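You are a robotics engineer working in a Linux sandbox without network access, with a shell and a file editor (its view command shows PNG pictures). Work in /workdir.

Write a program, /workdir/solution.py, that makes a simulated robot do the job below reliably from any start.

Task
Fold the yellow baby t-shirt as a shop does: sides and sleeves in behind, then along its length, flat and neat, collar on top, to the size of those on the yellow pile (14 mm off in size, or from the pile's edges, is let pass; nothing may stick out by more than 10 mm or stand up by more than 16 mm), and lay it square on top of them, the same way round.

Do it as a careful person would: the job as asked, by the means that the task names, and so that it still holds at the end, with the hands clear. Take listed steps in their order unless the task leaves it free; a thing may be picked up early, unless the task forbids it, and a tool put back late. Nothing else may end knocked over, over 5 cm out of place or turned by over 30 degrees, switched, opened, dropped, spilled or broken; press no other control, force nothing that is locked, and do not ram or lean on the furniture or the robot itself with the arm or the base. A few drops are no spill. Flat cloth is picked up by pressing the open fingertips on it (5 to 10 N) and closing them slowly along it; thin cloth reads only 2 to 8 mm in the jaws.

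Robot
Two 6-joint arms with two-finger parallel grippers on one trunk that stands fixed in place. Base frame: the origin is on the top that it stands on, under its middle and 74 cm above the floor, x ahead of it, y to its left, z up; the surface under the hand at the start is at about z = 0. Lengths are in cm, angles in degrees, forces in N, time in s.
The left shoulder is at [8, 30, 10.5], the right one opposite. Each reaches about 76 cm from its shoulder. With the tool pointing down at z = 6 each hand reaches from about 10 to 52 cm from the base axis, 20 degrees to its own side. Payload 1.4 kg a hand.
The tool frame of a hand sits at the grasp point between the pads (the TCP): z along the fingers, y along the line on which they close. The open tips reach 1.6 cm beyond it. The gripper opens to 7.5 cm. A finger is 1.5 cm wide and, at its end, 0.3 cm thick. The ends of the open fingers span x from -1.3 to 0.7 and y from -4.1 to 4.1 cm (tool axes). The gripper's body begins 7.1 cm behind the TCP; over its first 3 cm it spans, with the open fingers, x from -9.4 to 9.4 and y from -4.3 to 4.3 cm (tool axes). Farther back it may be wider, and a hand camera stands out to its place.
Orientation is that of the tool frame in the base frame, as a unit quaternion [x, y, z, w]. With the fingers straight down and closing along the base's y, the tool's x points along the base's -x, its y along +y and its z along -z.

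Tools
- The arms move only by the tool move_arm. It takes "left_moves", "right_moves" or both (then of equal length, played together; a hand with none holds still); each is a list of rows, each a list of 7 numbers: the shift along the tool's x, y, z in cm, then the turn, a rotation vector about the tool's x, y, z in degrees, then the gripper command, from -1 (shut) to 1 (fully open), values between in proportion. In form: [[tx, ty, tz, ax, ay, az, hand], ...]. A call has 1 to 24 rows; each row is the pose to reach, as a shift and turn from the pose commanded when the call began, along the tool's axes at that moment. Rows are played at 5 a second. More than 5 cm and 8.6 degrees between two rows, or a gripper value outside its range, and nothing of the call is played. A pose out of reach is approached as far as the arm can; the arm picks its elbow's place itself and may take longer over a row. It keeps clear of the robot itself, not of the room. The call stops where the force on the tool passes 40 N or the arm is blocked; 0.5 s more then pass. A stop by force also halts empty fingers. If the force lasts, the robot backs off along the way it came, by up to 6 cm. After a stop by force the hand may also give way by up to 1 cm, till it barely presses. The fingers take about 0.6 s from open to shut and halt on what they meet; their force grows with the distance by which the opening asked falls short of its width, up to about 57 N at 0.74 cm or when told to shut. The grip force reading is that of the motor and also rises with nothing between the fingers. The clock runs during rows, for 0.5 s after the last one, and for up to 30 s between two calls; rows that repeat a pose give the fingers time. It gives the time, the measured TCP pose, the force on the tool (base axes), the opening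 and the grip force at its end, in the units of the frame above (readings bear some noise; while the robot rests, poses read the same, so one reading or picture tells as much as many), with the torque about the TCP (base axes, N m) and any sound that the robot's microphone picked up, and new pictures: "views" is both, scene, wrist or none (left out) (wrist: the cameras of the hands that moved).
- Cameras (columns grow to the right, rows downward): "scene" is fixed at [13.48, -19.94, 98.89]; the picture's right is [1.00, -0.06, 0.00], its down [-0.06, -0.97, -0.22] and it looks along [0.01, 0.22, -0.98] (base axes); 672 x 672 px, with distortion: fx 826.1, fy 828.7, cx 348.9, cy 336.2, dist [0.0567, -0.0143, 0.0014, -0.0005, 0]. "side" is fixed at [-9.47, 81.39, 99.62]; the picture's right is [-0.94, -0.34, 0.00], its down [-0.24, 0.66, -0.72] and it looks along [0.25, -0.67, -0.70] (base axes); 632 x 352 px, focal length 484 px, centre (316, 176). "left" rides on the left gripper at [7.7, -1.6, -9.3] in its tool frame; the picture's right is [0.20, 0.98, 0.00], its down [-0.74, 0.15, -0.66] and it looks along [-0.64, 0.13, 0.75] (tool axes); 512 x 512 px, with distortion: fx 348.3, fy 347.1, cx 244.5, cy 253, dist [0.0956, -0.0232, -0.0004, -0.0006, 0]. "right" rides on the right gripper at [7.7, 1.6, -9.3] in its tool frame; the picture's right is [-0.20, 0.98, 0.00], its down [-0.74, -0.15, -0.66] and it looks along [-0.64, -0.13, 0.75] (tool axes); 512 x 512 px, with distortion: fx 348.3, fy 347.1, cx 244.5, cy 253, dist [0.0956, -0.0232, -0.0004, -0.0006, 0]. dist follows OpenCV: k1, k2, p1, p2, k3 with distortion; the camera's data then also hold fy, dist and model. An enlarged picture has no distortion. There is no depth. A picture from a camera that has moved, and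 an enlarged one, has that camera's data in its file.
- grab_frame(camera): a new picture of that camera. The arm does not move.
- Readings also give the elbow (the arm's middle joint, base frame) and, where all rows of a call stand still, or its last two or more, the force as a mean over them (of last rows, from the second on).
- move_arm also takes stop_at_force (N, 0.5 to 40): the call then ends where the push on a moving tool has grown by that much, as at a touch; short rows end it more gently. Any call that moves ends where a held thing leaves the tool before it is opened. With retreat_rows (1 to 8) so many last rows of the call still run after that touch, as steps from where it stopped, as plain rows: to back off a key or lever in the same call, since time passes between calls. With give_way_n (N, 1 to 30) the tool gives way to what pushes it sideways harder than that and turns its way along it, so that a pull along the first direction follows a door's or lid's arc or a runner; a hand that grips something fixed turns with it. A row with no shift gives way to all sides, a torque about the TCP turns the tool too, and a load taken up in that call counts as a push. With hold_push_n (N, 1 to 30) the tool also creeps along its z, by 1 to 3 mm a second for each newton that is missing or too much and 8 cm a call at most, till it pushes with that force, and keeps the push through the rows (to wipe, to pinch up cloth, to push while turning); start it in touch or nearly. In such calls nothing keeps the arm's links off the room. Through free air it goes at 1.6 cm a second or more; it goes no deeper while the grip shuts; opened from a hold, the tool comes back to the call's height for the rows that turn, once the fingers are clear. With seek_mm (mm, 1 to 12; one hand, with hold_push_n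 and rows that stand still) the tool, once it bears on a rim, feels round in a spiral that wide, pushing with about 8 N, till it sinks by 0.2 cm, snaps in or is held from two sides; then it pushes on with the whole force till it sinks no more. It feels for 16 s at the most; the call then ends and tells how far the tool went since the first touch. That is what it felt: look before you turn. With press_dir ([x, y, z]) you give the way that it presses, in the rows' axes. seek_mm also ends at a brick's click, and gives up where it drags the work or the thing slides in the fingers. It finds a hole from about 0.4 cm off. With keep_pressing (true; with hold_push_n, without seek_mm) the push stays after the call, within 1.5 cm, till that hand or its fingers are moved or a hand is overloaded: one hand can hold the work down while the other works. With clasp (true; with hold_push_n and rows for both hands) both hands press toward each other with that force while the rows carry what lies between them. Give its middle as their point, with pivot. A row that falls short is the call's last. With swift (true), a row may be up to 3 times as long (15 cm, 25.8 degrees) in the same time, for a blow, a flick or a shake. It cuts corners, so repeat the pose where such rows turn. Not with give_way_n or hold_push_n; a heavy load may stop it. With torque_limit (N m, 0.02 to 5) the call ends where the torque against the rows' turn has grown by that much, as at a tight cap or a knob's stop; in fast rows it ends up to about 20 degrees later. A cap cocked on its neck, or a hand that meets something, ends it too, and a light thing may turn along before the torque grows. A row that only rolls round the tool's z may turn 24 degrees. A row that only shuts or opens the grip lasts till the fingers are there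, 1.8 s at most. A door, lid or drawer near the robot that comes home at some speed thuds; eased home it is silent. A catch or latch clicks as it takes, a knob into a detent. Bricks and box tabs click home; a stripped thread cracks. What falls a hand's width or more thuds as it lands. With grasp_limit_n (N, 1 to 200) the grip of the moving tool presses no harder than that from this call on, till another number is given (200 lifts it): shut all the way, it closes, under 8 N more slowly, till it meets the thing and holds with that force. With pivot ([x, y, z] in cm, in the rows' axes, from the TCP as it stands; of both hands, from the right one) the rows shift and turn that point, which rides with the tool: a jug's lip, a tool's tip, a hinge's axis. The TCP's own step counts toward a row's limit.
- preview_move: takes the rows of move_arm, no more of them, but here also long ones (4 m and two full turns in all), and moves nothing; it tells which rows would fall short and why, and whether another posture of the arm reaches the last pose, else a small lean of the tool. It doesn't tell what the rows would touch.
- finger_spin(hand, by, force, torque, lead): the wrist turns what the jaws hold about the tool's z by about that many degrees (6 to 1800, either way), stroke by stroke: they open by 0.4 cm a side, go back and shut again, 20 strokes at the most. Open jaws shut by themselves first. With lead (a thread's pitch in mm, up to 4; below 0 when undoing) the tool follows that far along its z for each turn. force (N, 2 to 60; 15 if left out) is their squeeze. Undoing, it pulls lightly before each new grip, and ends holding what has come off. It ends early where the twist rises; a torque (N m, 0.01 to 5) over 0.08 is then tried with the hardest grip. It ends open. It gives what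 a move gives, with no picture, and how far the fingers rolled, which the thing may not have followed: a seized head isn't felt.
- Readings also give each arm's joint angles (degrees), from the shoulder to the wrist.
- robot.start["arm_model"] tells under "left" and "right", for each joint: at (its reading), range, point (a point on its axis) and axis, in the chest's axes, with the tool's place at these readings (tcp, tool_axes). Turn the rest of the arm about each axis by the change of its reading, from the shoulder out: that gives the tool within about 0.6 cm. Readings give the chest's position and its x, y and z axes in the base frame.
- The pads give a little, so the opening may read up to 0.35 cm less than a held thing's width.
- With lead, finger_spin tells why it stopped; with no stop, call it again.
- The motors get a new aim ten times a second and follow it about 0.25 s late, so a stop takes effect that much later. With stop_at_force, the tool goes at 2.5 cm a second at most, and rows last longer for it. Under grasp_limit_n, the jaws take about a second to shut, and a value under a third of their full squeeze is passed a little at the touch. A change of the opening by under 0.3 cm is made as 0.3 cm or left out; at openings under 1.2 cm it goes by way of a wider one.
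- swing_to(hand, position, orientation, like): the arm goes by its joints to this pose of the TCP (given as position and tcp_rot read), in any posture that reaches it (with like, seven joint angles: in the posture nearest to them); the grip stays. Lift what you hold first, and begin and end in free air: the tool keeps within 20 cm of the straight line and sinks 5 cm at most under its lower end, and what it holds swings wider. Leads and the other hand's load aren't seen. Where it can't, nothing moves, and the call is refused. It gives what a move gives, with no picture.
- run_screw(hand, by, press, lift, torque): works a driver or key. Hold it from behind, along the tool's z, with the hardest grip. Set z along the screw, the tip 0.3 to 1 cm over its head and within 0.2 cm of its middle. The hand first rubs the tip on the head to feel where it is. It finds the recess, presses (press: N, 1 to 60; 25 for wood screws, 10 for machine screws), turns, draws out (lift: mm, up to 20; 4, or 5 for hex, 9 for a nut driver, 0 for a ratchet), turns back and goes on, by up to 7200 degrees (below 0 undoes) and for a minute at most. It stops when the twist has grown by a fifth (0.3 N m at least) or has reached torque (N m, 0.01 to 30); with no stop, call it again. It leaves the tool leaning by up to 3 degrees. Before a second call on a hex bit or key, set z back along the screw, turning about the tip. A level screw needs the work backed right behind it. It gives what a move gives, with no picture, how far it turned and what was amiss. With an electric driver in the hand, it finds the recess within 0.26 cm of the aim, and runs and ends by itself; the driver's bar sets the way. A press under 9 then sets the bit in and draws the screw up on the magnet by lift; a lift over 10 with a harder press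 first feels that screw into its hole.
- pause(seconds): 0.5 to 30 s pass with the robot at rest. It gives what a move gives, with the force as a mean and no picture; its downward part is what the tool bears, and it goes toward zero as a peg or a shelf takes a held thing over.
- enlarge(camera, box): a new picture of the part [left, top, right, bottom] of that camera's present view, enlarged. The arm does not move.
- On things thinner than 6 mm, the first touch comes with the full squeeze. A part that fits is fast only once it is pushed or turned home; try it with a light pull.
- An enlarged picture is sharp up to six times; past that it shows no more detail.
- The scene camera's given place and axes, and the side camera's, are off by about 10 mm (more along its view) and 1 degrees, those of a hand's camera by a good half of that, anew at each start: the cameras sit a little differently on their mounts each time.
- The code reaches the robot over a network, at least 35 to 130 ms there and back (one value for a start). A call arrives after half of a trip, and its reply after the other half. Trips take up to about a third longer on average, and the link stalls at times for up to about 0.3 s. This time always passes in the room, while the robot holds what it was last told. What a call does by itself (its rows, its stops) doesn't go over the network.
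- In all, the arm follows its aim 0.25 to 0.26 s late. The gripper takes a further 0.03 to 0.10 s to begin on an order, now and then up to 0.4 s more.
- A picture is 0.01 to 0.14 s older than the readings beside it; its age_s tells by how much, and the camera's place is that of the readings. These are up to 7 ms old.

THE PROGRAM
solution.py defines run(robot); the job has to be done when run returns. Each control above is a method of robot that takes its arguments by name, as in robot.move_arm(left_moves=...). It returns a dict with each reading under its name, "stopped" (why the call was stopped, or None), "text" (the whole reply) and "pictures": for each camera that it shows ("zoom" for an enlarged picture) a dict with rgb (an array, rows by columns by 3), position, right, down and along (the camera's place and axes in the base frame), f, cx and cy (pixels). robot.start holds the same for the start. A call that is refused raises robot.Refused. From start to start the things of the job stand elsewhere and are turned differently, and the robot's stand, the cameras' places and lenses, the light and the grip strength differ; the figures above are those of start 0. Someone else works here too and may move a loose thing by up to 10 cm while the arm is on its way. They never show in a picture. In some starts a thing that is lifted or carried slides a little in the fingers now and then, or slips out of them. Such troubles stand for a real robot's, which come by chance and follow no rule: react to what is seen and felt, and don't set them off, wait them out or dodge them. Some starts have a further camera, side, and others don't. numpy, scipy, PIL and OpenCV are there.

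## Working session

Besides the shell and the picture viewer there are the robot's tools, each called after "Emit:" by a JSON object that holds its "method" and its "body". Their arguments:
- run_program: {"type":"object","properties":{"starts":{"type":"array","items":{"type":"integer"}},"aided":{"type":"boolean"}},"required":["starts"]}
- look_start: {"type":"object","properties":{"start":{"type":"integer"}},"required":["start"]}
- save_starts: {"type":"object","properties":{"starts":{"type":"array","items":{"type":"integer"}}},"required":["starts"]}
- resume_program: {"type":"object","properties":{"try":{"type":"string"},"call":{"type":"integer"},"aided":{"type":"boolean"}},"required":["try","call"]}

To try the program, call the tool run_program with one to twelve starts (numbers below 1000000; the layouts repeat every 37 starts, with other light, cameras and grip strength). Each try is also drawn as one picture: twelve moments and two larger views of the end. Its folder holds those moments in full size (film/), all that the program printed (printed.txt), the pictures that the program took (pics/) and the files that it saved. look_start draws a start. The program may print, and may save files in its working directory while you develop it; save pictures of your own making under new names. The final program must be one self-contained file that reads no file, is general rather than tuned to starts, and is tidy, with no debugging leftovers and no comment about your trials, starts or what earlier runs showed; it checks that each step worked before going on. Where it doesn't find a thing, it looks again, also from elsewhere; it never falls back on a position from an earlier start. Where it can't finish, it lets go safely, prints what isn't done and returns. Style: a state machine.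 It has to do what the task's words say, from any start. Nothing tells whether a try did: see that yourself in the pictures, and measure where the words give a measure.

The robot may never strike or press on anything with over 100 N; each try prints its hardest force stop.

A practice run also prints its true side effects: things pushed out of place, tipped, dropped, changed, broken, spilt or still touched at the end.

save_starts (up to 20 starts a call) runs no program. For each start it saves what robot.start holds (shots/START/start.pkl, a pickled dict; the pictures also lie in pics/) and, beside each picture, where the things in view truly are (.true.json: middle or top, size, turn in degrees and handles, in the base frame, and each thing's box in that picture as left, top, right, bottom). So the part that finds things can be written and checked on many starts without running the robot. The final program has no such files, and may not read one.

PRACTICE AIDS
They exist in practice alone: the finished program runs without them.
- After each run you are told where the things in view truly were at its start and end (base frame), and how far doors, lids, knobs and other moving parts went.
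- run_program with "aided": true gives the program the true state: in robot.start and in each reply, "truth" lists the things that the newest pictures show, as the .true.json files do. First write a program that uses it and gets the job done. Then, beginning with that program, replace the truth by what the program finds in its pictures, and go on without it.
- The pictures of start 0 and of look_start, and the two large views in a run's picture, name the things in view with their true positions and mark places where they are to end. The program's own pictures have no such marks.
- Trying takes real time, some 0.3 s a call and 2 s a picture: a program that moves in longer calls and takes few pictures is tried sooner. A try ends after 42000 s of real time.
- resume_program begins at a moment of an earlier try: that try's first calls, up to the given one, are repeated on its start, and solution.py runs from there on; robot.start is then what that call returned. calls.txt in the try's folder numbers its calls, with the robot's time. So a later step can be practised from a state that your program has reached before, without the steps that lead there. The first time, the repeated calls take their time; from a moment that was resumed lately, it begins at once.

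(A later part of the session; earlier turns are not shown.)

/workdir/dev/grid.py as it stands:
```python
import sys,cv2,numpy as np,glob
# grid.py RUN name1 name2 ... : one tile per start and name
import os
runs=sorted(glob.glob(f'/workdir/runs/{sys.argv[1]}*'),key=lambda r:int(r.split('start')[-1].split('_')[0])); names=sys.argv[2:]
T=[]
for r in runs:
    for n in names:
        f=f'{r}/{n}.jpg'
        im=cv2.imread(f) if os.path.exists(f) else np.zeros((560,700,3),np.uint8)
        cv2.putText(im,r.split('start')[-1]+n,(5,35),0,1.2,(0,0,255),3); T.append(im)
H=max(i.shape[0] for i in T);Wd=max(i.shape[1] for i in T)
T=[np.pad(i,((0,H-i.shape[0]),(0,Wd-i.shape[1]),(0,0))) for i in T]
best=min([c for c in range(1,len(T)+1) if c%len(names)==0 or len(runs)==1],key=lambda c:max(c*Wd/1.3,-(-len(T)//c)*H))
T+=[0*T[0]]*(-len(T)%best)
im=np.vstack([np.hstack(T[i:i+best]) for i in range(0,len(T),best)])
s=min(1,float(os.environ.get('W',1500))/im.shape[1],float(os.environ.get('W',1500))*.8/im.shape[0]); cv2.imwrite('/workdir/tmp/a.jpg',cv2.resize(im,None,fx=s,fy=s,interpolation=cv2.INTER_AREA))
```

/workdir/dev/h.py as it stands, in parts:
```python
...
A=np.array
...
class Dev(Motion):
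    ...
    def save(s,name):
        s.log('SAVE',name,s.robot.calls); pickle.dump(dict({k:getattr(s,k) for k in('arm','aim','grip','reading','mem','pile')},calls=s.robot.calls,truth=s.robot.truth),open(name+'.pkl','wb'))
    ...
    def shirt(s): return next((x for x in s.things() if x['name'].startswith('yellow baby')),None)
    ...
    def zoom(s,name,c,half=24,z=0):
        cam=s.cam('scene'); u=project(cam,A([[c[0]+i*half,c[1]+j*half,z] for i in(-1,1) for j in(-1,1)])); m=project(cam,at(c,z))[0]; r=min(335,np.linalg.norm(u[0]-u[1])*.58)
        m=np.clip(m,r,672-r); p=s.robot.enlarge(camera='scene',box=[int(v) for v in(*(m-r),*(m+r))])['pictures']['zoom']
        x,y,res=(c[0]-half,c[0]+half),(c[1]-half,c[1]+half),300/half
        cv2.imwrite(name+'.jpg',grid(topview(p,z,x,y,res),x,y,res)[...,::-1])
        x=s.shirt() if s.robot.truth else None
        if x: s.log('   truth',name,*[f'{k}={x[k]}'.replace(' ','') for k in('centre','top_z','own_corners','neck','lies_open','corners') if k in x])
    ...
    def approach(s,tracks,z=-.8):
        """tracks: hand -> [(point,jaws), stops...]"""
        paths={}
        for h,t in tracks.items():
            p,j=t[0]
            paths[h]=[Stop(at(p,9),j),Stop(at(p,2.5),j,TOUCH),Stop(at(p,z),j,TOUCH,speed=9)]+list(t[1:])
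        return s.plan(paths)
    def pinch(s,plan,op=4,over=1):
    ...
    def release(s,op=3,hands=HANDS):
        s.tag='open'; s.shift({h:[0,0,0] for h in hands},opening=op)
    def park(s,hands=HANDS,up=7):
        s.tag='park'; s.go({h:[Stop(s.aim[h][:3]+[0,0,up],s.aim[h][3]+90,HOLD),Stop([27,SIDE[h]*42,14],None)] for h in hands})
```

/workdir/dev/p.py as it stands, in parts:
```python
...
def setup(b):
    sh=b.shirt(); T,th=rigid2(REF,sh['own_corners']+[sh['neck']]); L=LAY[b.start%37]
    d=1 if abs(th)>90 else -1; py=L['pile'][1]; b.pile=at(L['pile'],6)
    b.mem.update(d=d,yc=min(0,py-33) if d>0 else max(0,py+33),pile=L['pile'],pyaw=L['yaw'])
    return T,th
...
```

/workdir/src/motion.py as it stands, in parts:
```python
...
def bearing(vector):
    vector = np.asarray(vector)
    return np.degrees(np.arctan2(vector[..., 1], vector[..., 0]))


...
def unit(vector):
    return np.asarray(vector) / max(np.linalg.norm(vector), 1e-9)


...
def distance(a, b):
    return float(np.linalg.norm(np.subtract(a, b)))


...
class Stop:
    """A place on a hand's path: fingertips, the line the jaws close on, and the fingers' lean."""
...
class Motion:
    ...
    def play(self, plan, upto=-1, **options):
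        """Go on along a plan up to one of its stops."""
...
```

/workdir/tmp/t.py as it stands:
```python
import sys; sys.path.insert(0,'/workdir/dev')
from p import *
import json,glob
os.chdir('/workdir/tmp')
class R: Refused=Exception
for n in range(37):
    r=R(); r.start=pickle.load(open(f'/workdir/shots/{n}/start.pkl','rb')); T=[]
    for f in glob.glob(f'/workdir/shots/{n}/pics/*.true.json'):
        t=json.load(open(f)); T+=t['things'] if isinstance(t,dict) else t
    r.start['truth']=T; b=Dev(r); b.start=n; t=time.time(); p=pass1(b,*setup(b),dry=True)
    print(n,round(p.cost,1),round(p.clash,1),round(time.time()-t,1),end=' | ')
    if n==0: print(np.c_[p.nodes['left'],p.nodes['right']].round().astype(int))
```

Emit:
{"method": "run_program", "body": {"starts": [0,37,20,57,27,64,33,70,23,60,28,65], "aided": true}}

```text
start 0: the program ran to its end; ended at 45 s after 15 calls; force stops 0; side effects: none; picture: runs/017_start0/film.png
truly, at the start (base frame, cm): yellow baby t-shirt middle [20.5, 1.5, 1.7], its own corners (two of the hem, then the upper outer ends) [[21.0, 5.8, 0.2], [18.4, 2.6, 0.2], [28.9, -4.2, 0.2], [13.4, -1.0, 1.2]], the middle of its top edge [16.7, 9.4, 0.3], 35% lying open; folded baby t-shirt middle [22.5, -26.2, 5.0], turned -89.0 degrees; folded baby t-shirt middle [22.9, -26.9, 3.0], turned -88.0 degrees; folded baby t-shirt middle [23.2, -26.4, 1.0], turned -91.0 degrees; aloe sample pack middle [5.5, 54.5, 1.2], turned -86.0 degrees
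truly, at the end (base frame, cm): yellow baby t-shirt middle [33.9, 7.2, 0.6], its own corners (two of the hem, then the upper outer ends) [[51.3, 18.4, 0.6], [50.0, -4.5, 0.2], [25.6, -8.5, 0.1], [25.7, 25.9, 0.5]], the middle of its top edge [19.6, 8.1, 0.8], 89% lying open; folded baby t-shirt middle [22.5, -26.2, 5.0], turned -89.0 degrees; folded baby t-shirt middle [22.9, -26.9, 3.0], turned -88.0 degrees; rose sample pack middle [15.0, 54.5, 1.2], turned -95.0 degrees; folded baby t-shirt middle [23.2, -26.4, 1.0], turned -91.0 degrees

start 37: the program ran to its end; ended at 50 s after 16 calls; force stops 0; side effects: none; picture: runs/017_start37/film.png
truly, at the start (base frame, cm): yellow baby t-shirt middle [20.5, 1.5, 1.7], its own corners (two of the hem, then the upper outer ends) [[21.0, 5.8, 0.2], [18.4, 2.6, 0.2], [28.9, -4.2, 0.2], [13.4, -1.0, 1.2]], the middle of its top edge [16.7, 9.4, 0.3], 35% lying open; folded baby t-shirt middle [22.5, -26.2, 5.0], turned -89.0 degrees; folded baby t-shirt middle [22.9, -26.9, 3.0], turned -88.0 degrees; folded baby t-shirt middle [23.2, -26.4, 1.0], turned -91.0 degrees; rose sample pack middle [15.0, 54.5, 1.2], turned -95.0 degrees; aloe sample pack middle [5.5, 54.5, 1.2], turned -86.0 degrees
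truly, at the end (base frame, cm): yellow baby t-shirt middle [35.1, 7.0, 0.7], its own corners (two of the hem, then the upper outer ends) [[51.1, 19.0, 1.0], [50.7, -3.9, 0.2], [28.4, -6.2, 0.8], [27.0, 25.3, 0.3]], the middle of its top edge [19.9, 6.4, 0.2], 86% lying open; camomile sample pack middle [24.5, 54.5, 1.2], turned -88.0 degrees; folded baby t-shirt middle [22.5, -26.2, 5.0], turned -89.0 degrees; folded baby t-shirt middle [22.9, -26.9, 3.0], turned -88.0 degrees; rose sample pack middle [15.0, 54.5, 1.2], turned -95.0 degrees; folded baby t-shirt middle [23.2, -26.4, 1.0], turned -91.0 degrees; teal sample box inner wall middle [15.0, 68.2, 0.2], turned to -0.0 degrees (shut 90.0, open 0.0); teal sample box wall top middle [15.0, 70.9, 0.2], turned to -0.0 degrees (shut 90.0, open 0.0); teal sample box right front ear middle [27.6, 73.6, 0.2], turned to -0.0 degrees (shut 90.0, open 0.0); teal sample box front wall middle [15.0, 73.7, 0.2], turned to -0.0 degrees (shut 90.0, open 0.0); teal sample box left front ear middle [2.4, 73.6, 0.2], turned to -0.0 degrees (shut 90.0, open 0.0)
truly, parts that move: teal sample box inner wall turns from 90 (shut) to 0 (open) degrees: -0 at the start, -0 to -0 on the way, -0 at the end; teal sample box wall top turns from 90 (shut) to 0 (open) degrees: -0 at the start, -0 to -0 on the way, -0 at the end; teal sample box right front ear turns from 90 (shut) to 0 (open) degrees: -0 at the start, -0 to -0 on the way, -0 at the end; teal sample box front wall turns from 90 (shut) to 0 (open) degrees: -0 at the start, -0 to -0 on the way, -0 at the end; teal sample box left front ear turns from 90 (shut) to 0 (open) degrees: -0 at the start, -0 to -0 on the way, -0 at the end

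start 20: the program ran to its end; ended at 25 s after 8 calls; force stops 0; side effects: none; picture: runs/017_start20/film.png
truly, at the start (base frame, cm): yellow baby t-shirt middle [20.2, 13.7, 1.7], its own corners (two of the hem, then the upper outer ends) [[20.9, 18.0, 0.2], [18.2, 14.9, 0.2], [28.3, 7.6, 0.2], [13.0, 11.5, 1.2]], the middle of its top edge [16.8, 21.8, 0.3], 35% lying open; folded baby t-shirt middle [23.5, -17.6, 5.0], turned -109.0 degrees; folded baby t-shirt middle [23.4, -19.2, 3.0], turned -108.0 degrees; folded baby t-shirt middle [24.1, -18.7, 1.0], turned -111.0 degrees
truly, at the end (base frame, cm): yellow baby t-shirt middle [28.7, 18.8, 0.7], its own corners (two of the hem, then the upper outer ends) [[43.1, 29.8, 0.2], [39.9, 5.0, 0.9], [24.9, 0.4, 0.5], [21.6, 33.0, 0.1]], the middle of its top edge [32.5, 18.9, 0.6], 61% lying open; folded baby t-shirt middle [23.5, -17.6, 5.0], turned -109.0 degrees; folded baby t-shirt middle [23.4, -19.2, 3.0], turned -108.0 degrees; folded baby t-shirt middle [24.1, -18.7, 1.0], turned -111.0 degrees
TROUBLE no clear path for the arms

start 57: the program ran to its end; ended at 32 s after 9 calls; force stops 0; side effects: none; picture: runs/017_start57/film.png
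truly, at the start (base frame, cm): yellow baby t-shirt middle [20.2, 13.7, 1.7], its own corners (two of the hem, then the upper outer ends) [[20.9, 18.0, 0.2], [18.2, 14.9, 0.2], [28.3, 7.6, 0.2], [13.0, 11.5, 1.2]], the middle of its top edge [16.8, 21.8, 0.3], 35% lying open; folded baby t-shirt middle [23.5, -17.6, 5.0], turned -109.0 degrees; folded baby t-shirt middle [23.4, -19.2, 3.0], turned -108.0 degrees; folded baby t-shirt middle [24.1, -18.7, 1.0], turned -111.0 degrees
truly, at the end (base frame, cm): yellow baby t-shirt middle [28.2, 16.6, 0.7], its own corners (two of the hem, then the upper outer ends) [[41.6, 29.3, 0.2], [40.7, 4.2, 1.0], [24.3, -2.2, 0.6], [20.9, 30.2, 0.1]], the middle of its top edge [32.0, 16.9, 0.6], 61% lying open; folded baby t-shirt middle [23.5, -17.6, 5.0], turned -109.0 degrees; folded baby t-shirt middle [23.4, -19.2, 3.0], turned -108.0 degrees; folded baby t-shirt middle [24.1, -18.7, 1.0], turned -111.0 degrees
TROUBLE no clear path for the arms

start 27: the program ran to its end; ended at 23 s after 8 calls; force stops 0; side effects: none; picture: runs/017_start27/film.png
truly, at the start (base frame, cm): yellow baby t-shirt middle [17.8, 2.9, 1.7], its own corners (two of the hem, then the upper outer ends) [[21.2, 5.6, 0.2], [17.1, 5.1, 0.2], [19.8, -7.1, 0.2], [11.0, 6.1, 1.2]], the middle of its top edge [20.7, 11.2, 0.3], 35% lying open; folded baby t-shirt middle [31.0, -23.9, 5.0], turned -124.0 degrees; folded baby t-shirt middle [30.6, -24.7, 3.0], turned -123.0 degrees; folded baby t-shirt middle [31.4, -24.3, 1.0], turned -125.0 degrees
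truly, at the end (base frame, cm): yellow baby t-shirt middle [28.6, 15.9, 0.7], its own corners (two of the hem, then the upper outer ends) [[44.5, 25.0, 0.2], [38.5, 0.7, 0.4], [20.4, -0.8, 0.7], [23.9, 30.6, 0.1]], the middle of its top edge [32.9, 15.9, 0.6], 61% lying open; camomile sample pack middle [24.5, 54.5, 1.2], turned -88.0 degrees; folded baby t-shirt middle [31.0, -23.9, 5.0], turned -124.0 degrees; folded baby t-shirt middle [30.6, -24.7, 3.0], turned -123.0 degrees; rose sample pack middle [15.0, 54.5, 1.2], turned -95.0 degrees; folded baby t-shirt middle [31.4, -24.3, 1.0], turned -125.0 degrees
TROUBLE no clear path for the arms

start 64: the program ran to its end; ended at 25 s after 9 calls; force stops 0; side effects: none; picture: runs/017_start64/film.png
truly, at the start (base frame, cm): yellow baby t-shirt middle [17.8, 2.9, 1.7], its own corners (two of the hem, then the upper outer ends) [[21.2, 5.6, 0.2], [17.1, 5.1, 0.2], [19.8, -7.1, 0.2], [11.0, 6.1, 1.2]], the middle of its top edge [20.7, 11.2, 0.3], 35% lying open; folded baby t-shirt middle [31.0, -23.9, 5.0], turned -124.0 degrees; folded baby t-shirt middle [30.6, -24.7, 3.0], turned -123.0 degrees; folded baby t-shirt middle [31.4, -24.3, 1.0], turned -125.0 degrees; camomile sample pack middle [24.5, 54.5, 1.2], turned -88.0 degrees; rose sample pack middle [15.0, 54.5, 1.2], turned -95.0 degrees; aloe sample pack middle [5.5, 54.5, 1.2], turned -86.0 degrees
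truly, at the end (base frame, cm): yellow baby t-shirt middle [28.5, 11.1, 0.8], its own corners (two of the hem, then the upper outer ends) [[41.7, 23.6, 0.2], [41.2, -0.7, 0.7], [23.4, -6.6, 0.9], [21.9, 26.8, 0.1]], the middle of its top edge [32.7, 11.4, 0.6], 60% lying open; camomile sample pack middle [24.5, 54.5, 1.2], turned -88.0 degrees; folded baby t-shirt middle [31.0, -23.9, 5.0], turned -124.0 degrees; folded baby t-shirt middle [30.6, -24.7, 3.0], turned -123.0 degrees; rose sample pack middle [15.0, 54.5, 1.2], turned -95.0 degrees; folded baby t-shirt middle [31.4, -24.3, 1.0], turned -125.0 degrees; aloe sample pack middle [5.5, 54.5, 1.2], turned -86.0 degrees; teal sample box inner wall middle [15.0, 68.2, 0.2], turned to -0.0 degrees (shut 90.0, open 0.0); teal sample box wall top middle [15.0, 70.9, 0.2], turned to -0.0 degrees (shut 90.0, open 0.0); teal sample box front wall middle [15.0, 73.7, 0.2], turned to -0.0 degrees (shut 90.0, open 0.0); teal sample box left front ear middle [2.4, 73.6, 0.2], turned to -0.0 degrees (shut 90.0, open 0.0)
truly, parts that move: teal sample box inner wall turns from 90 (shut) to 0 (open) degrees: -0 at the start, -0 to -0 on the way, -0 at the end; teal sample box wall top turns from 90 (shut) to 0 (open) degrees: -0 at the start, -0 to -0 on the way, -0 at the end; teal sample box right front ear turns from 90 (shut) to 0 (open) degrees: -0 at the start, -0 to -0 on the way, -0 at the end; teal sample box front wall turns from 90 (shut) to 0 (open) degrees: -0 at the start, -0 to -0 on the way, -0 at the end; teal sample box left front ear turns from 90 (shut) to 0 (open) degrees: -0 at the start, -0 to -0 on the way, -0 at the end
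TROUBLE no clear path for the arms

start 33: the program ran to its end; ended at 47 s after 15 calls; force stops 0; side effects: none; picture: runs/017_start33/film.png
truly, at the start (base frame, cm): yellow baby t-shirt middle [19.8, -1.3, 1.7], its own corners (two of the hem, then the upper outer ends) [[22.7, 1.9, 0.2], [18.7, 0.8, 0.2], [23.5, -10.8, 0.2], [12.5, 0.7, 1.2]], the middle of its top edge [21.2, 7.3, 0.3], 34% lying open; folded baby t-shirt middle [30.9, -31.1, 5.0], turned -118.0 degrees; folded baby t-shirt middle [30.6, -32.2, 3.0], turned -117.0 degrees; folded baby t-shirt middle [31.4, -31.8, 1.0], turned -120.0 degrees
truly, at the end (base frame, cm): yellow baby t-shirt middle [34.1, 1.6, 0.4], its own corners (two of the hem, then the upper outer ends) [[50.8, 14.4, 0.8], [51.1, -10.2, 0.4], [25.0, -17.3, 0.6], [25.4, 21.4, 0.8]], the middle of its top edge [19.7, 2.8, 0.2], 95% lying open; folded baby t-shirt middle [30.9, -31.1, 5.0], turned -118.0 degrees; folded baby t-shirt middle [30.6, -32.2, 3.0], turned -117.0 degrees; folded baby t-shirt middle [31.4, -31.8, 1.0], turned -120.0 degrees

start 70: the program ran to its end; ended at 49 s after 16 calls; force stops 0; side effects: none; picture: runs/017_start70/film.png
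truly, at the start (base frame, cm): yellow baby t-shirt middle [19.8, -1.3, 1.7], its own corners (two of the hem, then the upper outer ends) [[22.7, 1.9, 0.2], [18.7, 0.8, 0.2], [23.5, -10.8, 0.2], [12.5, 0.7, 1.2]], the middle of its top edge [21.2, 7.3, 0.3], 34% lying open; folded baby t-shirt middle [30.9, -31.1, 5.0], turned -118.0 degrees; folded baby t-shirt middle [30.6, -32.2, 3.0], turned -117.0 degrees; folded baby t-shirt middle [31.4, -31.8, 1.0], turned -120.0 degrees
truly, at the end (base frame, cm): yellow baby t-shirt middle [35.9, 0.6, 0.6], its own corners (two of the hem, then the upper outer ends) [[52.0, 13.5, 0.2], [50.9, -11.2, 0.2], [31.2, -12.9, 0.1], [27.4, 19.8, 0.3]], the middle of its top edge [22.0, -0.6, 0.5], 86% lying open; folded baby t-shirt middle [30.9, -31.1, 5.0], turned -118.0 degrees; folded baby t-shirt middle [30.6, -32.2, 3.0], turned -117.0 degrees; folded baby t-shirt middle [31.4, -31.8, 1.0], turned -120.0 degrees

start 23: the program ran to its end; ended at 19 s after 5 calls; force stops 0; side effects: baby tee is still touched; picture: runs/017_start23/film.png
truly, at the start (base frame, cm): yellow baby t-shirt middle [20.3, 1.3, 1.7], its own corners (two of the hem, then the upper outer ends) [[18.5, -2.6, 0.2], [22.0, -0.4, 0.2], [14.2, 9.4, 0.2], [27.9, 1.4, 1.2]], the middle of its top edge [21.4, -7.4, 0.3], 34% lying open; folded baby t-shirt middle [24.9, 32.3, 5.0], turned 100.0 degrees; folded baby t-shirt middle [24.5, 32.4, 3.0], turned 101.0 degrees; folded baby t-shirt middle [24.1, 31.7, 1.0], turned 99.0 degrees
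truly, at the end (base frame, cm): yellow baby t-shirt middle [32.2, -4.6, 0.9], its own corners (two of the hem, then the upper outer ends) [[19.0, -16.4, 1.1], [21.1, 8.0, 0.8], [39.2, 12.7, 0.8], [36.9, -18.8, 0.8]], the middle of its top edge [28.4, -4.1, 0.6], 55% lying open; folded baby t-shirt middle [24.9, 32.3, 5.0], turned 100.0 degrees; folded baby t-shirt middle [24.1, 31.7, 1.0], turned 99.0 degrees; folded baby t-shirt middle [24.5, 32.4, 3.0], turned 101.0 degrees
TROUBLE a pose is out of reach

start 60: the program ran to its end; ended at 41 s after 16 calls; force stops 0; side effects: none; picture: runs/017_start60/film.png
truly, at the start (base frame, cm): yellow baby t-shirt middle [20.3, 1.3, 1.7], its own corners (two of the hem, then the upper outer ends) [[18.5, -2.6, 0.2], [22.0, -0.4, 0.2], [14.2, 9.4, 0.2], [27.9, 1.4, 1.2]], the middle of its top edge [21.4, -7.4, 0.3], 34% lying open; folded baby t-shirt middle [24.9, 32.3, 5.0], turned 100.0 degrees; folded baby t-shirt middle [24.5, 32.4, 3.0], turned 101.0 degrees; folded baby t-shirt middle [24.1, 31.7, 1.0], turned 99.0 degrees; aloe sample pack middle [34.5, -54.5, 1.2], turned 94.0 degrees; rose sample pack middle [25.0, -54.5, 1.2], turned 85.0 degrees; camomile sample pack middle [15.5, -54.5, 1.2], turned 92.0 degrees; teal sample box inner wall middle [25.0, -68.2, 0.2], turned to -0.0 degrees (shut 90.0, open 0.0)
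truly, at the end (base frame, cm): yellow baby t-shirt middle [24.7, -0.8, 0.5], its own corners (two of the hem, then the upper outer ends) [[7.1, -12.1, 1.1], [9.0, 12.2, 0.8], [34.5, 17.8, 0.3], [28.5, -15.0, 0.6]], the middle of its top edge [40.3, -2.4, 0.2], 91% lying open; folded baby t-shirt middle [24.9, 32.3, 5.0], turned 100.0 degrees; folded baby t-shirt middle [24.5, 32.4, 3.0], turned 101.0 degrees; folded baby t-shirt middle [24.1, 31.7, 1.0], turned 99.0 degrees; rose sample pack middle [25.0, -54.5, 1.2], turned 85.0 degrees; aloe sample pack middle [34.5, -54.5, 1.2], turned 94.0 degrees; camomile sample pack middle [15.5, -54.5, 1.2], turned 92.0 degrees; teal sample box inner wall middle [25.0, -68.2, 0.2], turned to -0.0 degrees (shut 90.0, open 0.0); teal sample box wall top middle [25.0, -70.9, 0.2], turned to -0.0 degrees (shut 90.0, open 0.0); teal sample box front wall middle [25.0, -73.7, 0.2], turned to -0.0 degrees (shut 90.0, open 0.0); teal sample box left front ear middle [37.6, -73.6, 0.2], turned to -0.0 degrees (shut 90.0, open 0.0); teal sample box right front ear middle [12.4, -73.6, 0.2], turned to -0.0 degrees (shut 90.0, open 0.0)
truly, parts that move: teal sample box inner wall turns from 90 (shut) to 0 (open) degrees: -0 at the start, -0 to -0 on the way, -0 at the end; teal sample box wall top turns from 90 (shut) to 0 (open) degrees: -0 at the start, -0 to -0 on the way, -0 at the end; teal sample box front wall turns from 90 (shut) to 0 (open) degrees: -0 at the start, -0 to -0 on the way, -0 at the end; teal sample box right front ear turns from 90 (shut) to 0 (open) degrees: -0 at the start, -0 to -0 on the way, -0 at the end; teal sample box left front ear turns from 90 (shut) to 0 (open) degrees: -0 at the start, -0 to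 -0 on the way, -0 at the end

start 28: the program ran to its end; ended at 39 s after 15 calls; force stops 0; side effects: none; picture: runs/017_start28/film.png
truly, at the start (base frame, cm): yellow baby t-shirt middle [16.7, 2.3, 1.7], its own corners (two of the hem, then the upper outer ends) [[14.9, -1.6, 0.2], [18.4, 0.6, 0.2], [10.6, 10.4, 0.2], [24.3, 2.4, 1.2]], the middle of its top edge [17.8, -6.4, 0.3], 34% lying open; folded baby t-shirt middle [25.1, 26.4, 5.0], turned 75.0 degrees; folded baby t-shirt middle [25.2, 28.0, 3.0], turned 76.0 degrees; folded baby t-shirt middle [24.5, 27.5, 1.0], turned 74.0 degrees
truly, at the end (base frame, cm): yellow baby t-shirt middle [21.4, -5.5, 0.7], its own corners (two of the hem, then the upper outer ends) [[8.7, -18.0, 1.2], [9.2, 4.5, 0.3], [25.6, 9.9, 0.1], [24.7, -20.2, 0.1]], the middle of its top edge [35.1, -5.9, 0.2], 72% lying open; folded baby t-shirt middle [25.1, 26.4, 5.0], turned 75.0 degrees; folded baby t-shirt middle [25.2, 28.0, 3.0], turned 76.0 degrees; rose sample pack middle [25.0, -54.5, 1.2], turned 85.0 degrees; aloe sample pack middle [34.5, -54.5, 1.2], turned 94.0 degrees; folded baby t-shirt middle [24.5, 27.5, 1.0], turned 74.0 degrees; camomile sample pack middle [15.5, -54.5, 1.2], turned 92.0 degrees; teal sample box inner wall middle [25.0, -68.2, 0.2], turned to -0.0 degrees (shut 90.0, open 0.0); teal sample box wall top middle [25.0, -70.9, 0.2], turned to -0.0 degrees (shut 90.0, open 0.0); teal sample box front wall middle [25.0, -73.7, 0.2], turned to -0.0 degrees (shut 90.0, open 0.0); teal sample box left front ear middle [37.6, -73.6, 0.2], turned to -0.0 degrees (shut 90.0, open 0.0)
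truly, parts that move: teal sample box inner wall turns from 90 (shut) to 0 (open) degrees: -0 at the start, -0 to -0 on the way, -0 at the end; teal sample box wall top turns from 90 (shut) to 0 (open) degrees: -0 at the start, -0 to -0 on the way, -0 at the end; teal sample box front wall turns from 90 (shut) to 0 (open) degrees: -0 at the start, -0 to -0 on the way, -0 at the end; teal sample box left front ear turns from 90 (shut) to 0 (open) degrees: -0 at the start, -0 to -0 on the way, -0 at the end

start 65: the program ran to its end; ended at 50 s after 17 calls; force stops 0; side effects: none; picture: runs/017_start65/film.png
truly, at the start (base frame, cm): yellow baby t-shirt middle [16.7, 2.3, 1.7], its own corners (two of the hem, then the upper outer ends) [[14.9, -1.6, 0.2], [18.4, 0.6, 0.2], [10.6, 10.4, 0.2], [24.3, 2.4, 1.2]], the middle of its top edge [17.8, -6.4, 0.3], 34% lying open; folded baby t-shirt middle [25.1, 26.4, 5.0], turned 75.0 degrees; folded baby t-shirt middle [25.2, 28.0, 3.0], turned 76.0 degrees; folded baby t-shirt middle [24.5, 27.5, 1.0], turned 74.0 degrees; camomile sample pack middle [15.5, -54.5, 1.2], turned 92.0 degrees
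truly, at the end (base frame, cm): yellow baby t-shirt middle [19.9, -5.3, 0.8], its own corners (two of the hem, then the upper outer ends) [[9.0, -18.0, 1.0], [9.3, 5.8, 0.7], [23.8, 8.6, 0.9], [22.6, -20.1, 0.1]], the middle of its top edge [33.3, -5.5, 0.2], 68% lying open; folded baby t-shirt middle [25.1, 26.4, 5.0], turned 75.0 degrees; folded baby t-shirt middle [25.2, 28.0, 3.0], turned 76.0 degrees; rose sample pack middle [25.0, -54.5, 1.2], turned 85.0 degrees; aloe sample pack middle [34.5, -54.5, 1.2], turned 94.0 degrees; folded baby t-shirt middle [24.5, 27.5, 1.0], turned 74.0 degrees; camomile sample pack middle [15.5, -54.5, 1.2], turned 92.0 degrees; teal sample box inner wall middle [25.0, -68.2, 0.2], turned to -0.0 degrees (shut 90.0, open 0.0); teal sample box wall top middle [25.0, -70.9, 0.2], turned to -0.0 degrees (shut 90.0, open 0.0); teal sample box front wall middle [25.0, -73.7, 0.2], turned to -0.0 degrees (shut 90.0, open 0.0); teal sample box left front ear middle [37.6, -73.6, 0.2], turned to -0.0 degrees (shut 90.0, open 0.0)
truly, parts that move: teal sample box inner wall turns from 90 (shut) to 0 (open) degrees: -0 at the start, -0 to -0 on the way, -0 at the end; teal sample box wall top turns from 90 (shut) to 0 (open) degrees: -0 at the start, -0 to -0 on the way, -0 at the end; teal sample box front wall turns from 90 (shut) to 0 (open) degrees: -0 at the start, -0 to -0 on the way, -0 at the end; teal sample box left front ear turns from 90 (shut) to 0 (open) degrees: -0 at the start, -0 to -0 on the way, -0 at the end
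```

```bash
cd /workdir && grep -E "TROUBLE|PINCH [12]" runs/017*/log.txt | sed 's/runs.017_//;s/.log.txt//' | cut -c1-250; grep plan runs/017_start{20,27}/log.txt; W=1400 python3 dev/grid.py '017_start*[0358]' a b; python3 dev/grid.py 017_start37 a b; W=1500 python3 dev/grid.py '017_start[02367]*' b
```

```text
start23:TROUBLE a pose is out of reach ["left hand out of reach, approached as far as the arm can: row 1 (row 1: the arm can't take that pose from this posture; short by 0.0 cm and 3.0 degrees)"]
runs/017_start20/log.txt:  plan cost=9.9 clash=-1.6 cpu=1.2
runs/017_start20/log.txt:  plan cost=2.6 clash=-2.9 cpu=0.4
runs/017_start20/log.txt:  plan cost=202.7 clash=4.2 cpu=1.0
runs/017_start27/log.txt:  plan cost=7.8 clash=-1.7 cpu=1.3
runs/017_start27/log.txt:  plan cost=1.4 clash=-2.7 cpu=0.3
runs/017_start27/log.txt:  plan cost=57.9 clash=1.8 cpu=1.0
```

View /workdir/tmp/a.jpg

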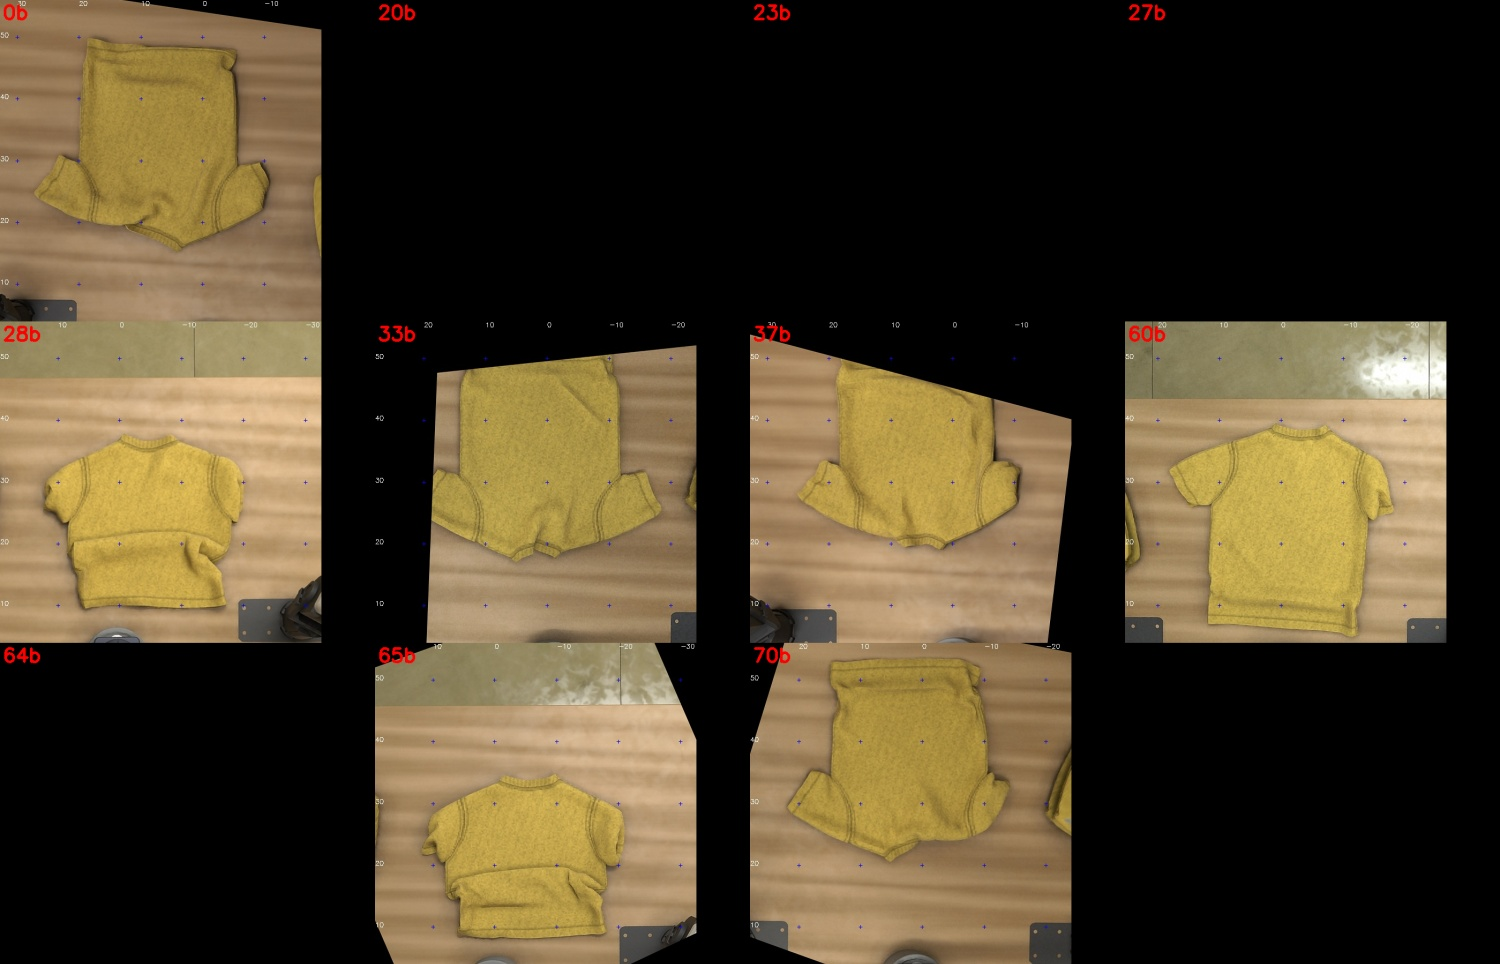

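```bash
cd /workdir && cat >> dev/p.py <<'E'
def pass1b(b,T,th,end_jaws=0,zt=10.5,back=10,dry=False):
    d,yc=b.mem['d'],b.mem['yc']; cuffs=[(T([32,-3.6]),40+th),(T([11.6,-.7]),th)]
    cuffs=dict(zip(HANDS,cuffs if d>0 else cuffs[::-1])); x0=33 if d>0 else 24
    tr={}
    for h,(p,j) in cuffs.items():
        y=lambda w:yc+SIDE[h]*w
        mid=.5*p+.5*A([28,y(16)])
        tr[h]=[(p,j),Stop(at(p,5),j,HOLD),Stop(at(mid,15),None),Stop([x0,y(17.7),26],None),Stop([x0-d*3,y(17.7),20],end_jaws),Stop([x0-d*14,y(17.7),zt+2],end_jaws,HOLD),
          Stop([x0-d*14,y(17.7),zt],end_jaws,HOLD,speed=8),Stop([x0-d*(14-back*.7),y(17.7),zt*.6],end_jaws,HOLD,speed=15),Stop([x0-d*(14-back*1.2),y(17.7),2.5],end_jaws,HOLD,speed=15)]
    plan=b.approach(tr)
    if dry: return plan
    b.pinch(plan); b.tag='lay'; b.play(plan); b.release(3.5); b.park()
def shoulders(b,G,jaws,op=4,zr=1.2,flip=True,top=32,x1=None,dry=False):
    d,yc=b.mem['d'],b.mem['yc']; w=distance(*G.values())/2+.3; x1=x1 or (41 if d>0 else 17); tr={}
    for h in HANDS:
        y=yc+SIDE[h]*w; p=G[h]; x0=x1-d*(28 if top>25 else 14)
        tr[h]=[(p,jaws[h]),Stop(at(p,6),jaws[h],HOLD),Stop([.5*p[0]+.5*x0,y,top*.75],0,FREE),Stop([x0+d*3,y,top],0,FREE),Stop([x0,y,top-2],0,FREE),Stop([x0+d*abs(x1-x0)*.55,y,top*.55],0,HOLD),Stop([x1-d*3,y,4],0,HOLD),Stop([x1,y,zr],0,HOLD,speed=12)]
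    plan=b.approach(tr)
    if dry: return plan
    b.pinch(plan,op); b.tag='shoulders'; b.play(plan); b.release(3); b.park()
def shoulder_points(b):
    sh=b.shirt(); C=sorted(A(sh['own_corners'])[2:,:2],key=lambda p:-p[1]); n=A(sh['neck'][:2]); lat=unit(C[0]-C[1])
    return {h:n+unit(C[i]-n)*10.5 for i,h in enumerate(HANDS)},{h:bearing(lat)+90 for h in HANDS}
E
sed -i 's/p=pass1(b/p=pass1b(b/' tmp/t.py; cat >> tmp/t.py <<'E'
    yc,d=b.mem['yc'],b.mem['d']; p=shoulders(b,{h:A([20 if d>0 else 37,yc+SIDE[h]*10]) for h in HANDS},{h:0 for h in HANDS},dry=True); print('S',round(p.cost,1),round(p.clash,1),end=' || ')
E
sed -i '/if n==0/d' tmp/t.py; python3 tmp/t.py | tail -1; cat > solution.py <<'E'
import sys; sys.path.insert(0,'/workdir/dev')
from p import *
@safe
def run(robot):
    b=Dev(robot); i=[0,20,27,33,23,28].index(b.start)
    T,th=setup(b); c=[30,b.mem['yc']]
    pass1b(b,T,th); b.zoom('a',c,26); b.save('s1')
    shoulders(b,*shoulder_points(b)); b.zoom('b',c,26); b.save('s2')
E
```

```text
0 10.3 -0.6 1.0 | S 11.0 -1.3 || 1 37.7 -0.1 1.0 | S 16.0 -1.2 || 2 8.0 -1.6 0.8 | S 12.5 -1.2 || 3 13.2 -1.0 0.8 | S 18.1 -1.2 || 4 32.4 -0.5 0.9 | S 13.3 -1.7 || 5 13.1 -1.2 1.0 | S 16.1 -1.2 || 6 9.6 -1.1 1.1 | S 16.0 -1.2 || 7 57.5 -0.8 1.2 | S 16.1 -1.2 || 8 23.5 -1.4 1.3 | S 18.3 -1.2 || 9 17.2 -1.5 1.2 | S 18.2 -1.2 || 10 2.8 -1.6 1.0 | S 18.0 -0.6 || 11 12.5 -1.0 1.0 | S 16.0 -1.2 || 12 16.2 -1.2 1.1 | S 14.9 -1.3 || 13 6.7 -1.6 1.1 | S 16.1 -1.2 || 14 5.3 -1.7 1.0 | S 18.2 -1.2 || 15 10.7 -1.7 0.9 | S 18.2 -1.2 || 16 13.6 -0.8 1.0 | S 11.4 -1.3 || 17 37.2 -0.6 1.1 | S 11.3 -1.3 || 18 4.2 -1.5 1.1 | S 16.2 -1.2 || 19 2.4 -1.3 1.0 | S 14.1 -1.2 || 20 10.2 -1.4 1.1 | S 10.5 -1.3 || 21 2.5 -1.9 1.1 | S 16.6 -1.4 || 22 2.4 -1.3 1.0 | S 17.2 -1.3 || 23 1.3 -1.7 1.0 | S 15.6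 -1.3 || 24 46.9 -0.2 1.3 | S 15.9 -1.2 || 25 16.3 -1.5 1.1 | S 15.9 -1.2 || 26 62.7 -0.3 1.2 | S 13.4 -1.3 || 27 8.1 -1.5 1.3 | S 13.4 -1.4 || 28 3.6 -1.1 1.2 | S 25.8 0.1 || 29 12.3 -0.9 1.3 | S 12.5 -1.3 || 30 14.4 -0.7 1.1 | S 15.3 -1.3 || 31 10.5 -1.2 1.1 | S 13.5 -1.4 || 32 8.0 -1.6 1.2 | S 12.4 -1.2 || 33 12.9 -1.5 1.2 | S 15.9 -1.2 || 34 9.9 -1.2 1.1 | S 13.7 -1.2 || 35 32.3 -0.2 1.2 | S 16.1 -1.2 || 36 3.3 -1.9 1.2 | S 16.0 -1.5 || 
```

Emit:
{"method": "run_program", "body": {"starts": [0,20,27,33,23,28], "aided": true}}

```text
start 0: the program ran to its end; ended at 44 s after 14 calls; force stops 0; side effects: none; picture: runs/018_start0/film.png
truly, at the start (base frame, cm): yellow baby t-shirt middle [20.5, 1.5, 1.7], its own corners (two of the hem, then the upper outer ends) [[21.0, 5.8, 0.2], [18.4, 2.6, 0.2], [28.9, -4.2, 0.2], [13.4, -1.0, 1.2]], the middle of its top edge [16.7, 9.4, 0.3], 35% lying open; folded baby t-shirt middle [22.5, -26.2, 5.0], turned -89.0 degrees; folded baby t-shirt middle [22.9, -26.9, 3.0], turned -88.0 degrees; folded baby t-shirt middle [23.2, -26.4, 1.0], turned -91.0 degrees; aloe sample pack middle [5.5, 54.5, 1.2], turned -86.0 degrees
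truly, at the end (base frame, cm): yellow baby t-shirt middle [19.5, 7.3, 1.4], its own corners (two of the hem, then the upper outer ends) [[32.0, 14.5, 0.2], [26.0, -3.0, 1.2], [18.5, -7.7, 1.5], [20.1, 21.9, 0.1]], the middle of its top edge [21.2, 6.5, 2.8], 42% lying open; camomile sample pack middle [24.5, 54.5, 1.2], turned -88.0 degrees; folded baby t-shirt middle [22.5, -26.2, 5.0], turned -89.0 degrees; folded baby t-shirt middle [22.9, -26.9, 3.0], turned -88.0 degrees; rose sample pack middle [15.0, 54.5, 1.2], turned -95.0 degrees; folded baby t-shirt middle [23.2, -26.4, 1.0], turned -91.0 degrees; aloe sample pack middle [5.5, 54.5, 1.2], turned -86.0 degrees; teal sample box inner wall middle [15.0, 68.2, 0.2], turned to -0.0 degrees (shut 90.0, open 0.0); teal sample box right front ear middle [27.6, 73.6, 0.2], turned to -0.0 degrees (shut 90.0, open 0.0); teal sample box front wall middle [15.0, 73.7, 0.2], turned to -0.0 degrees (shut 90.0, open 0.0)
truly, parts that move: teal sample box inner wall turns from 90 (shut) to 0 (open) degrees: -0 at the start, -0 to -0 on the way, -0 at the end; teal sample box right front ear turns from 90 (shut) to 0 (open) degrees: -0 at the start, -0 to -0 on the way, -0 at the end; teal sample box front wall turns from 90 (shut) to 0 (open) degrees: -0 at the start, -0 to -0 on the way, -0 at the end

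start 20: the program ran to its end; ended at 45 s after 15 calls; force stops 0; side effects: none; picture: runs/018_start20/film.png
truly, at the start (base frame, cm): yellow baby t-shirt middle [20.2, 13.7, 1.7], its own corners (two of the hem, then the upper outer ends) [[20.9, 18.0, 0.2], [18.2, 14.9, 0.2], [28.3, 7.6, 0.2], [13.0, 11.5, 1.2]], the middle of its top edge [16.8, 21.8, 0.3], 35% lying open; folded baby t-shirt middle [23.5, -17.6, 5.0], turned -109.0 degrees; folded baby t-shirt middle [23.4, -19.2, 3.0], turned -108.0 degrees; folded baby t-shirt middle [24.1, -18.7, 1.0], turned -111.0 degrees
truly, at the end (base frame, cm): yellow baby t-shirt middle [19.2, 15.2, 1.3], its own corners (two of the hem, then the upper outer ends) [[32.6, 21.2, 0.2], [25.5, 1.7, 0.6], [15.3, -0.6, 0.9], [19.1, 31.7, 0.1]], the middle of its top edge [21.6, 15.4, 0.7], 45% lying open; folded baby t-shirt middle [23.5, -17.6, 5.0], turned -109.0 degrees; folded baby t-shirt middle [23.4, -19.2, 3.0], turned -108.0 degrees; folded baby t-shirt middle [24.1, -18.7, 1.0], turned -111.0 degrees

start 27: the program ran to its end; ended at 46 s after 14 calls; force stops 0; side effects: none; picture: runs/018_start27/film.png
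truly, at the start (base frame, cm): yellow baby t-shirt middle [17.8, 2.9, 1.7], its own corners (two of the hem, then the upper outer ends) [[21.2, 5.6, 0.2], [17.1, 5.1, 0.2], [19.8, -7.1, 0.2], [11.0, 6.1, 1.2]], the middle of its top edge [20.7, 11.2, 0.3], 35% lying open; folded baby t-shirt middle [31.0, -23.9, 5.0], turned -124.0 degrees; folded baby t-shirt middle [30.6, -24.7, 3.0], turned -123.0 degrees; folded baby t-shirt middle [31.4, -24.3, 1.0], turned -125.0 degrees
truly, at the end (base frame, cm): yellow baby t-shirt middle [19.4, 9.3, 1.6], its own corners (two of the hem, then the upper outer ends) [[19.7, 18.2, 0.1], [24.8, 1.1, 0.3], [21.0, -6.5, 0.1], [22.3, 25.1, 1.3]], the middle of its top edge [22.3, 8.3, 2.5], 30% lying open; camomile sample pack middle [24.5, 54.5, 1.2], turned -88.0 degrees; folded baby t-shirt middle [31.0, -23.9, 5.0], turned -124.0 degrees; folded baby t-shirt middle [30.6, -24.7, 3.0], turned -123.0 degrees; rose sample pack middle [15.0, 54.5, 1.2], turned -95.0 degrees; folded baby t-shirt middle [31.4, -24.3, 1.0], turned -125.0 degrees; teal sample box inner wall middle [15.0, 68.2, 0.2], turned to -0.0 degrees (shut 90.0, open 0.0); teal sample box wall top middle [15.0, 70.9, 0.2], turned to -0.0 degrees (shut 90.0, open 0.0); teal sample box right front ear middle [27.6, 73.6, 0.2], turned to -0.0 degrees (shut 90.0, open 0.0); teal sample box front wall middle [15.0, 73.7, 0.2], turned to -0.0 degrees (shut 90.0, open 0.0)
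truly, parts that move: teal sample box inner wall turns from 90 (shut) to 0 (open) degrees: -0 at the start, -0 to -0 on the way, -0 at the end; teal sample box wall top turns from 90 (shut) to 0 (open) degrees: -0 at the start, -0 to -0 on the way, -0 at the end; teal sample box right front ear turns from 90 (shut) to 0 (open) degrees: -0 at the start, -0 to -0 on the way, -0 at the end; teal sample box front wall turns from 90 (shut) to 0 (open) degrees: -0 at the start, -0 to -0 on the way, -0 at the end

start 33: the program ran to its end; ended at 51 s after 16 calls; force stops 0; side effects: none; picture: runs/018_start33/film.png
truly, at the start (base frame, cm): yellow baby t-shirt middle [19.8, -1.3, 1.7], its own corners (two of the hem, then the upper outer ends) [[22.7, 1.9, 0.2], [18.7, 0.8, 0.2], [23.5, -10.8, 0.2], [12.5, 0.7, 1.2]], the middle of its top edge [21.2, 7.3, 0.3], 34% lying open; folded baby t-shirt middle [30.9, -31.1, 5.0], turned -118.0 degrees; folded baby t-shirt middle [30.6, -32.2, 3.0], turned -117.0 degrees; folded baby t-shirt middle [31.4, -31.8, 1.0], turned -120.0 degrees
truly, at the end (base frame, cm): yellow baby t-shirt middle [20.6, 2.8, 1.2], its own corners (two of the hem, then the upper outer ends) [[23.5, 14.5, 0.2], [28.7, -4.4, 1.1], [22.8, -6.5, 5.0], [20.5, 20.4, 1.8]], the middle of its top edge [12.4, 2.4, 0.2], 43% lying open; folded baby t-shirt middle [30.9, -31.1, 5.0], turned -118.0 degrees; folded baby t-shirt middle [30.6, -32.2, 3.0], turned -117.0 degrees; folded baby t-shirt middle [31.4, -31.8, 1.0], turned -120.0 degrees; rose sample pack middle [15.0, 54.5, 1.2], turned -95.0 degrees; aloe sample pack middle [5.5, 54.5, 1.2], turned -86.0 degrees; teal sample box inner wall middle [15.0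, 68.2, 0.2], turned to -0.0 degrees (shut 90.0, open 0.0); teal sample box wall top middle [15.0, 70.9, 0.2], turned to -0.0 degrees (shut 90.0, open 0.0); teal sample box front wall middle [15.0, 73.7, 0.2], turned to -0.0 degrees (shut 90.0, open 0.0)
truly, parts that move: teal sample box inner wall turns from 90 (shut) to 0 (open) degrees: -0 at the start, -0 to -0 on the way, -0 at the end; teal sample box wall top turns from 90 (shut) to 0 (open) degrees: -0 at the start, -0 to -0 on the way, -0 at the end; teal sample box front wall turns from 90 (shut) to 0 (open) degrees: -0 at the start, -0 to -0 on the way, -0 at the end

start 23: the program ran to its end; ended at 43 s after 15 calls; force stops 0; side effects: none; picture: runs/018_start23/film.png
truly, at the start (base frame, cm): yellow baby t-shirt middle [20.3, 1.3, 1.7], its own corners (two of the hem, then the upper outer ends) [[18.5, -2.6, 0.2], [22.0, -0.4, 0.2], [14.2, 9.4, 0.2], [27.9, 1.4, 1.2]], the middle of its top edge [21.4, -7.4, 0.3], 34% lying open; folded baby t-shirt middle [24.9, 32.3, 5.0], turned 100.0 degrees; folded baby t-shirt middle [24.5, 32.4, 3.0], turned 101.0 degrees; folded baby t-shirt middle [24.1, 31.7, 1.0], turned 99.0 degrees
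truly, at the end (base frame, cm): yellow baby t-shirt middle [39.9, -1.7, 1.5], its own corners (two of the hem, then the upper outer ends) [[38.1, -13.7, 0.8], [39.4, 8.5, 0.5], [39.6, 14.9, 0.4], [39.8, -17.2, 0.8]], the middle of its top edge [35.4, -1.2, 1.5], 30% lying open; folded baby t-shirt middle [24.9, 32.3, 5.0], turned 100.0 degrees; folded baby t-shirt middle [24.5, 32.4, 3.0], turned 101.0 degrees; folded baby t-shirt middle [24.1, 31.7, 1.0], turned 99.0 degrees; rose sample pack middle [25.0, -54.5, 1.2], turned 85.0 degrees; aloe sample pack middle [34.5, -54.5, 1.2], turned 94.0 degrees

start 28: the program ran to its end; ended at 44 s after 15 calls; force stops 0; side effects: none; picture: runs/018_start28/film.png
truly, at the start (base frame, cm): yellow baby t-shirt middle [16.7, 2.3, 1.7], its own corners (two of the hem, then the upper outer ends) [[14.9, -1.6, 0.2], [18.4, 0.6, 0.2], [10.6, 10.4, 0.2], [24.3, 2.4, 1.2]], the middle of its top edge [17.8, -6.4, 0.3], 34% lying open; folded baby t-shirt middle [25.1, 26.4, 5.0], turned 75.0 degrees; folded baby t-shirt middle [25.2, 28.0, 3.0], turned 76.0 degrees; folded baby t-shirt middle [24.5, 27.5, 1.0], turned 74.0 degrees
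truly, at the end (base frame, cm): yellow baby t-shirt middle [36.3, -5.8, 1.1], its own corners (two of the hem, then the upper outer ends) [[23.5, -12.2, 0.4], [26.1, 5.8, 0.6], [38.8, 9.6, 1.0], [37.0, -23.7, 1.4]], the middle of its top edge [36.2, -6.9, 0.6], 54% lying open; folded baby t-shirt middle [25.1, 26.4, 5.0], turned 75.0 degrees; folded baby t-shirt middle [25.2, 28.0, 3.0], turned 76.0 degrees; rose sample pack middle [25.0, -54.5, 1.2], turned 85.0 degrees; aloe sample pack middle [34.5, -54.5, 1.2], turned 94.0 degrees; folded baby t-shirt middle [24.5, 27.5, 1.0], turned 74.0 degrees
```

```bash
cd /workdir && grep -E "TROUBLE|PINCH [12]" runs/018*/log.txt | sed 's/runs.018_//;s/.log.txt//' | cut -c1-250;  W=1500 python3 dev/grid.py 018 a b
```

```text
(no output)
```

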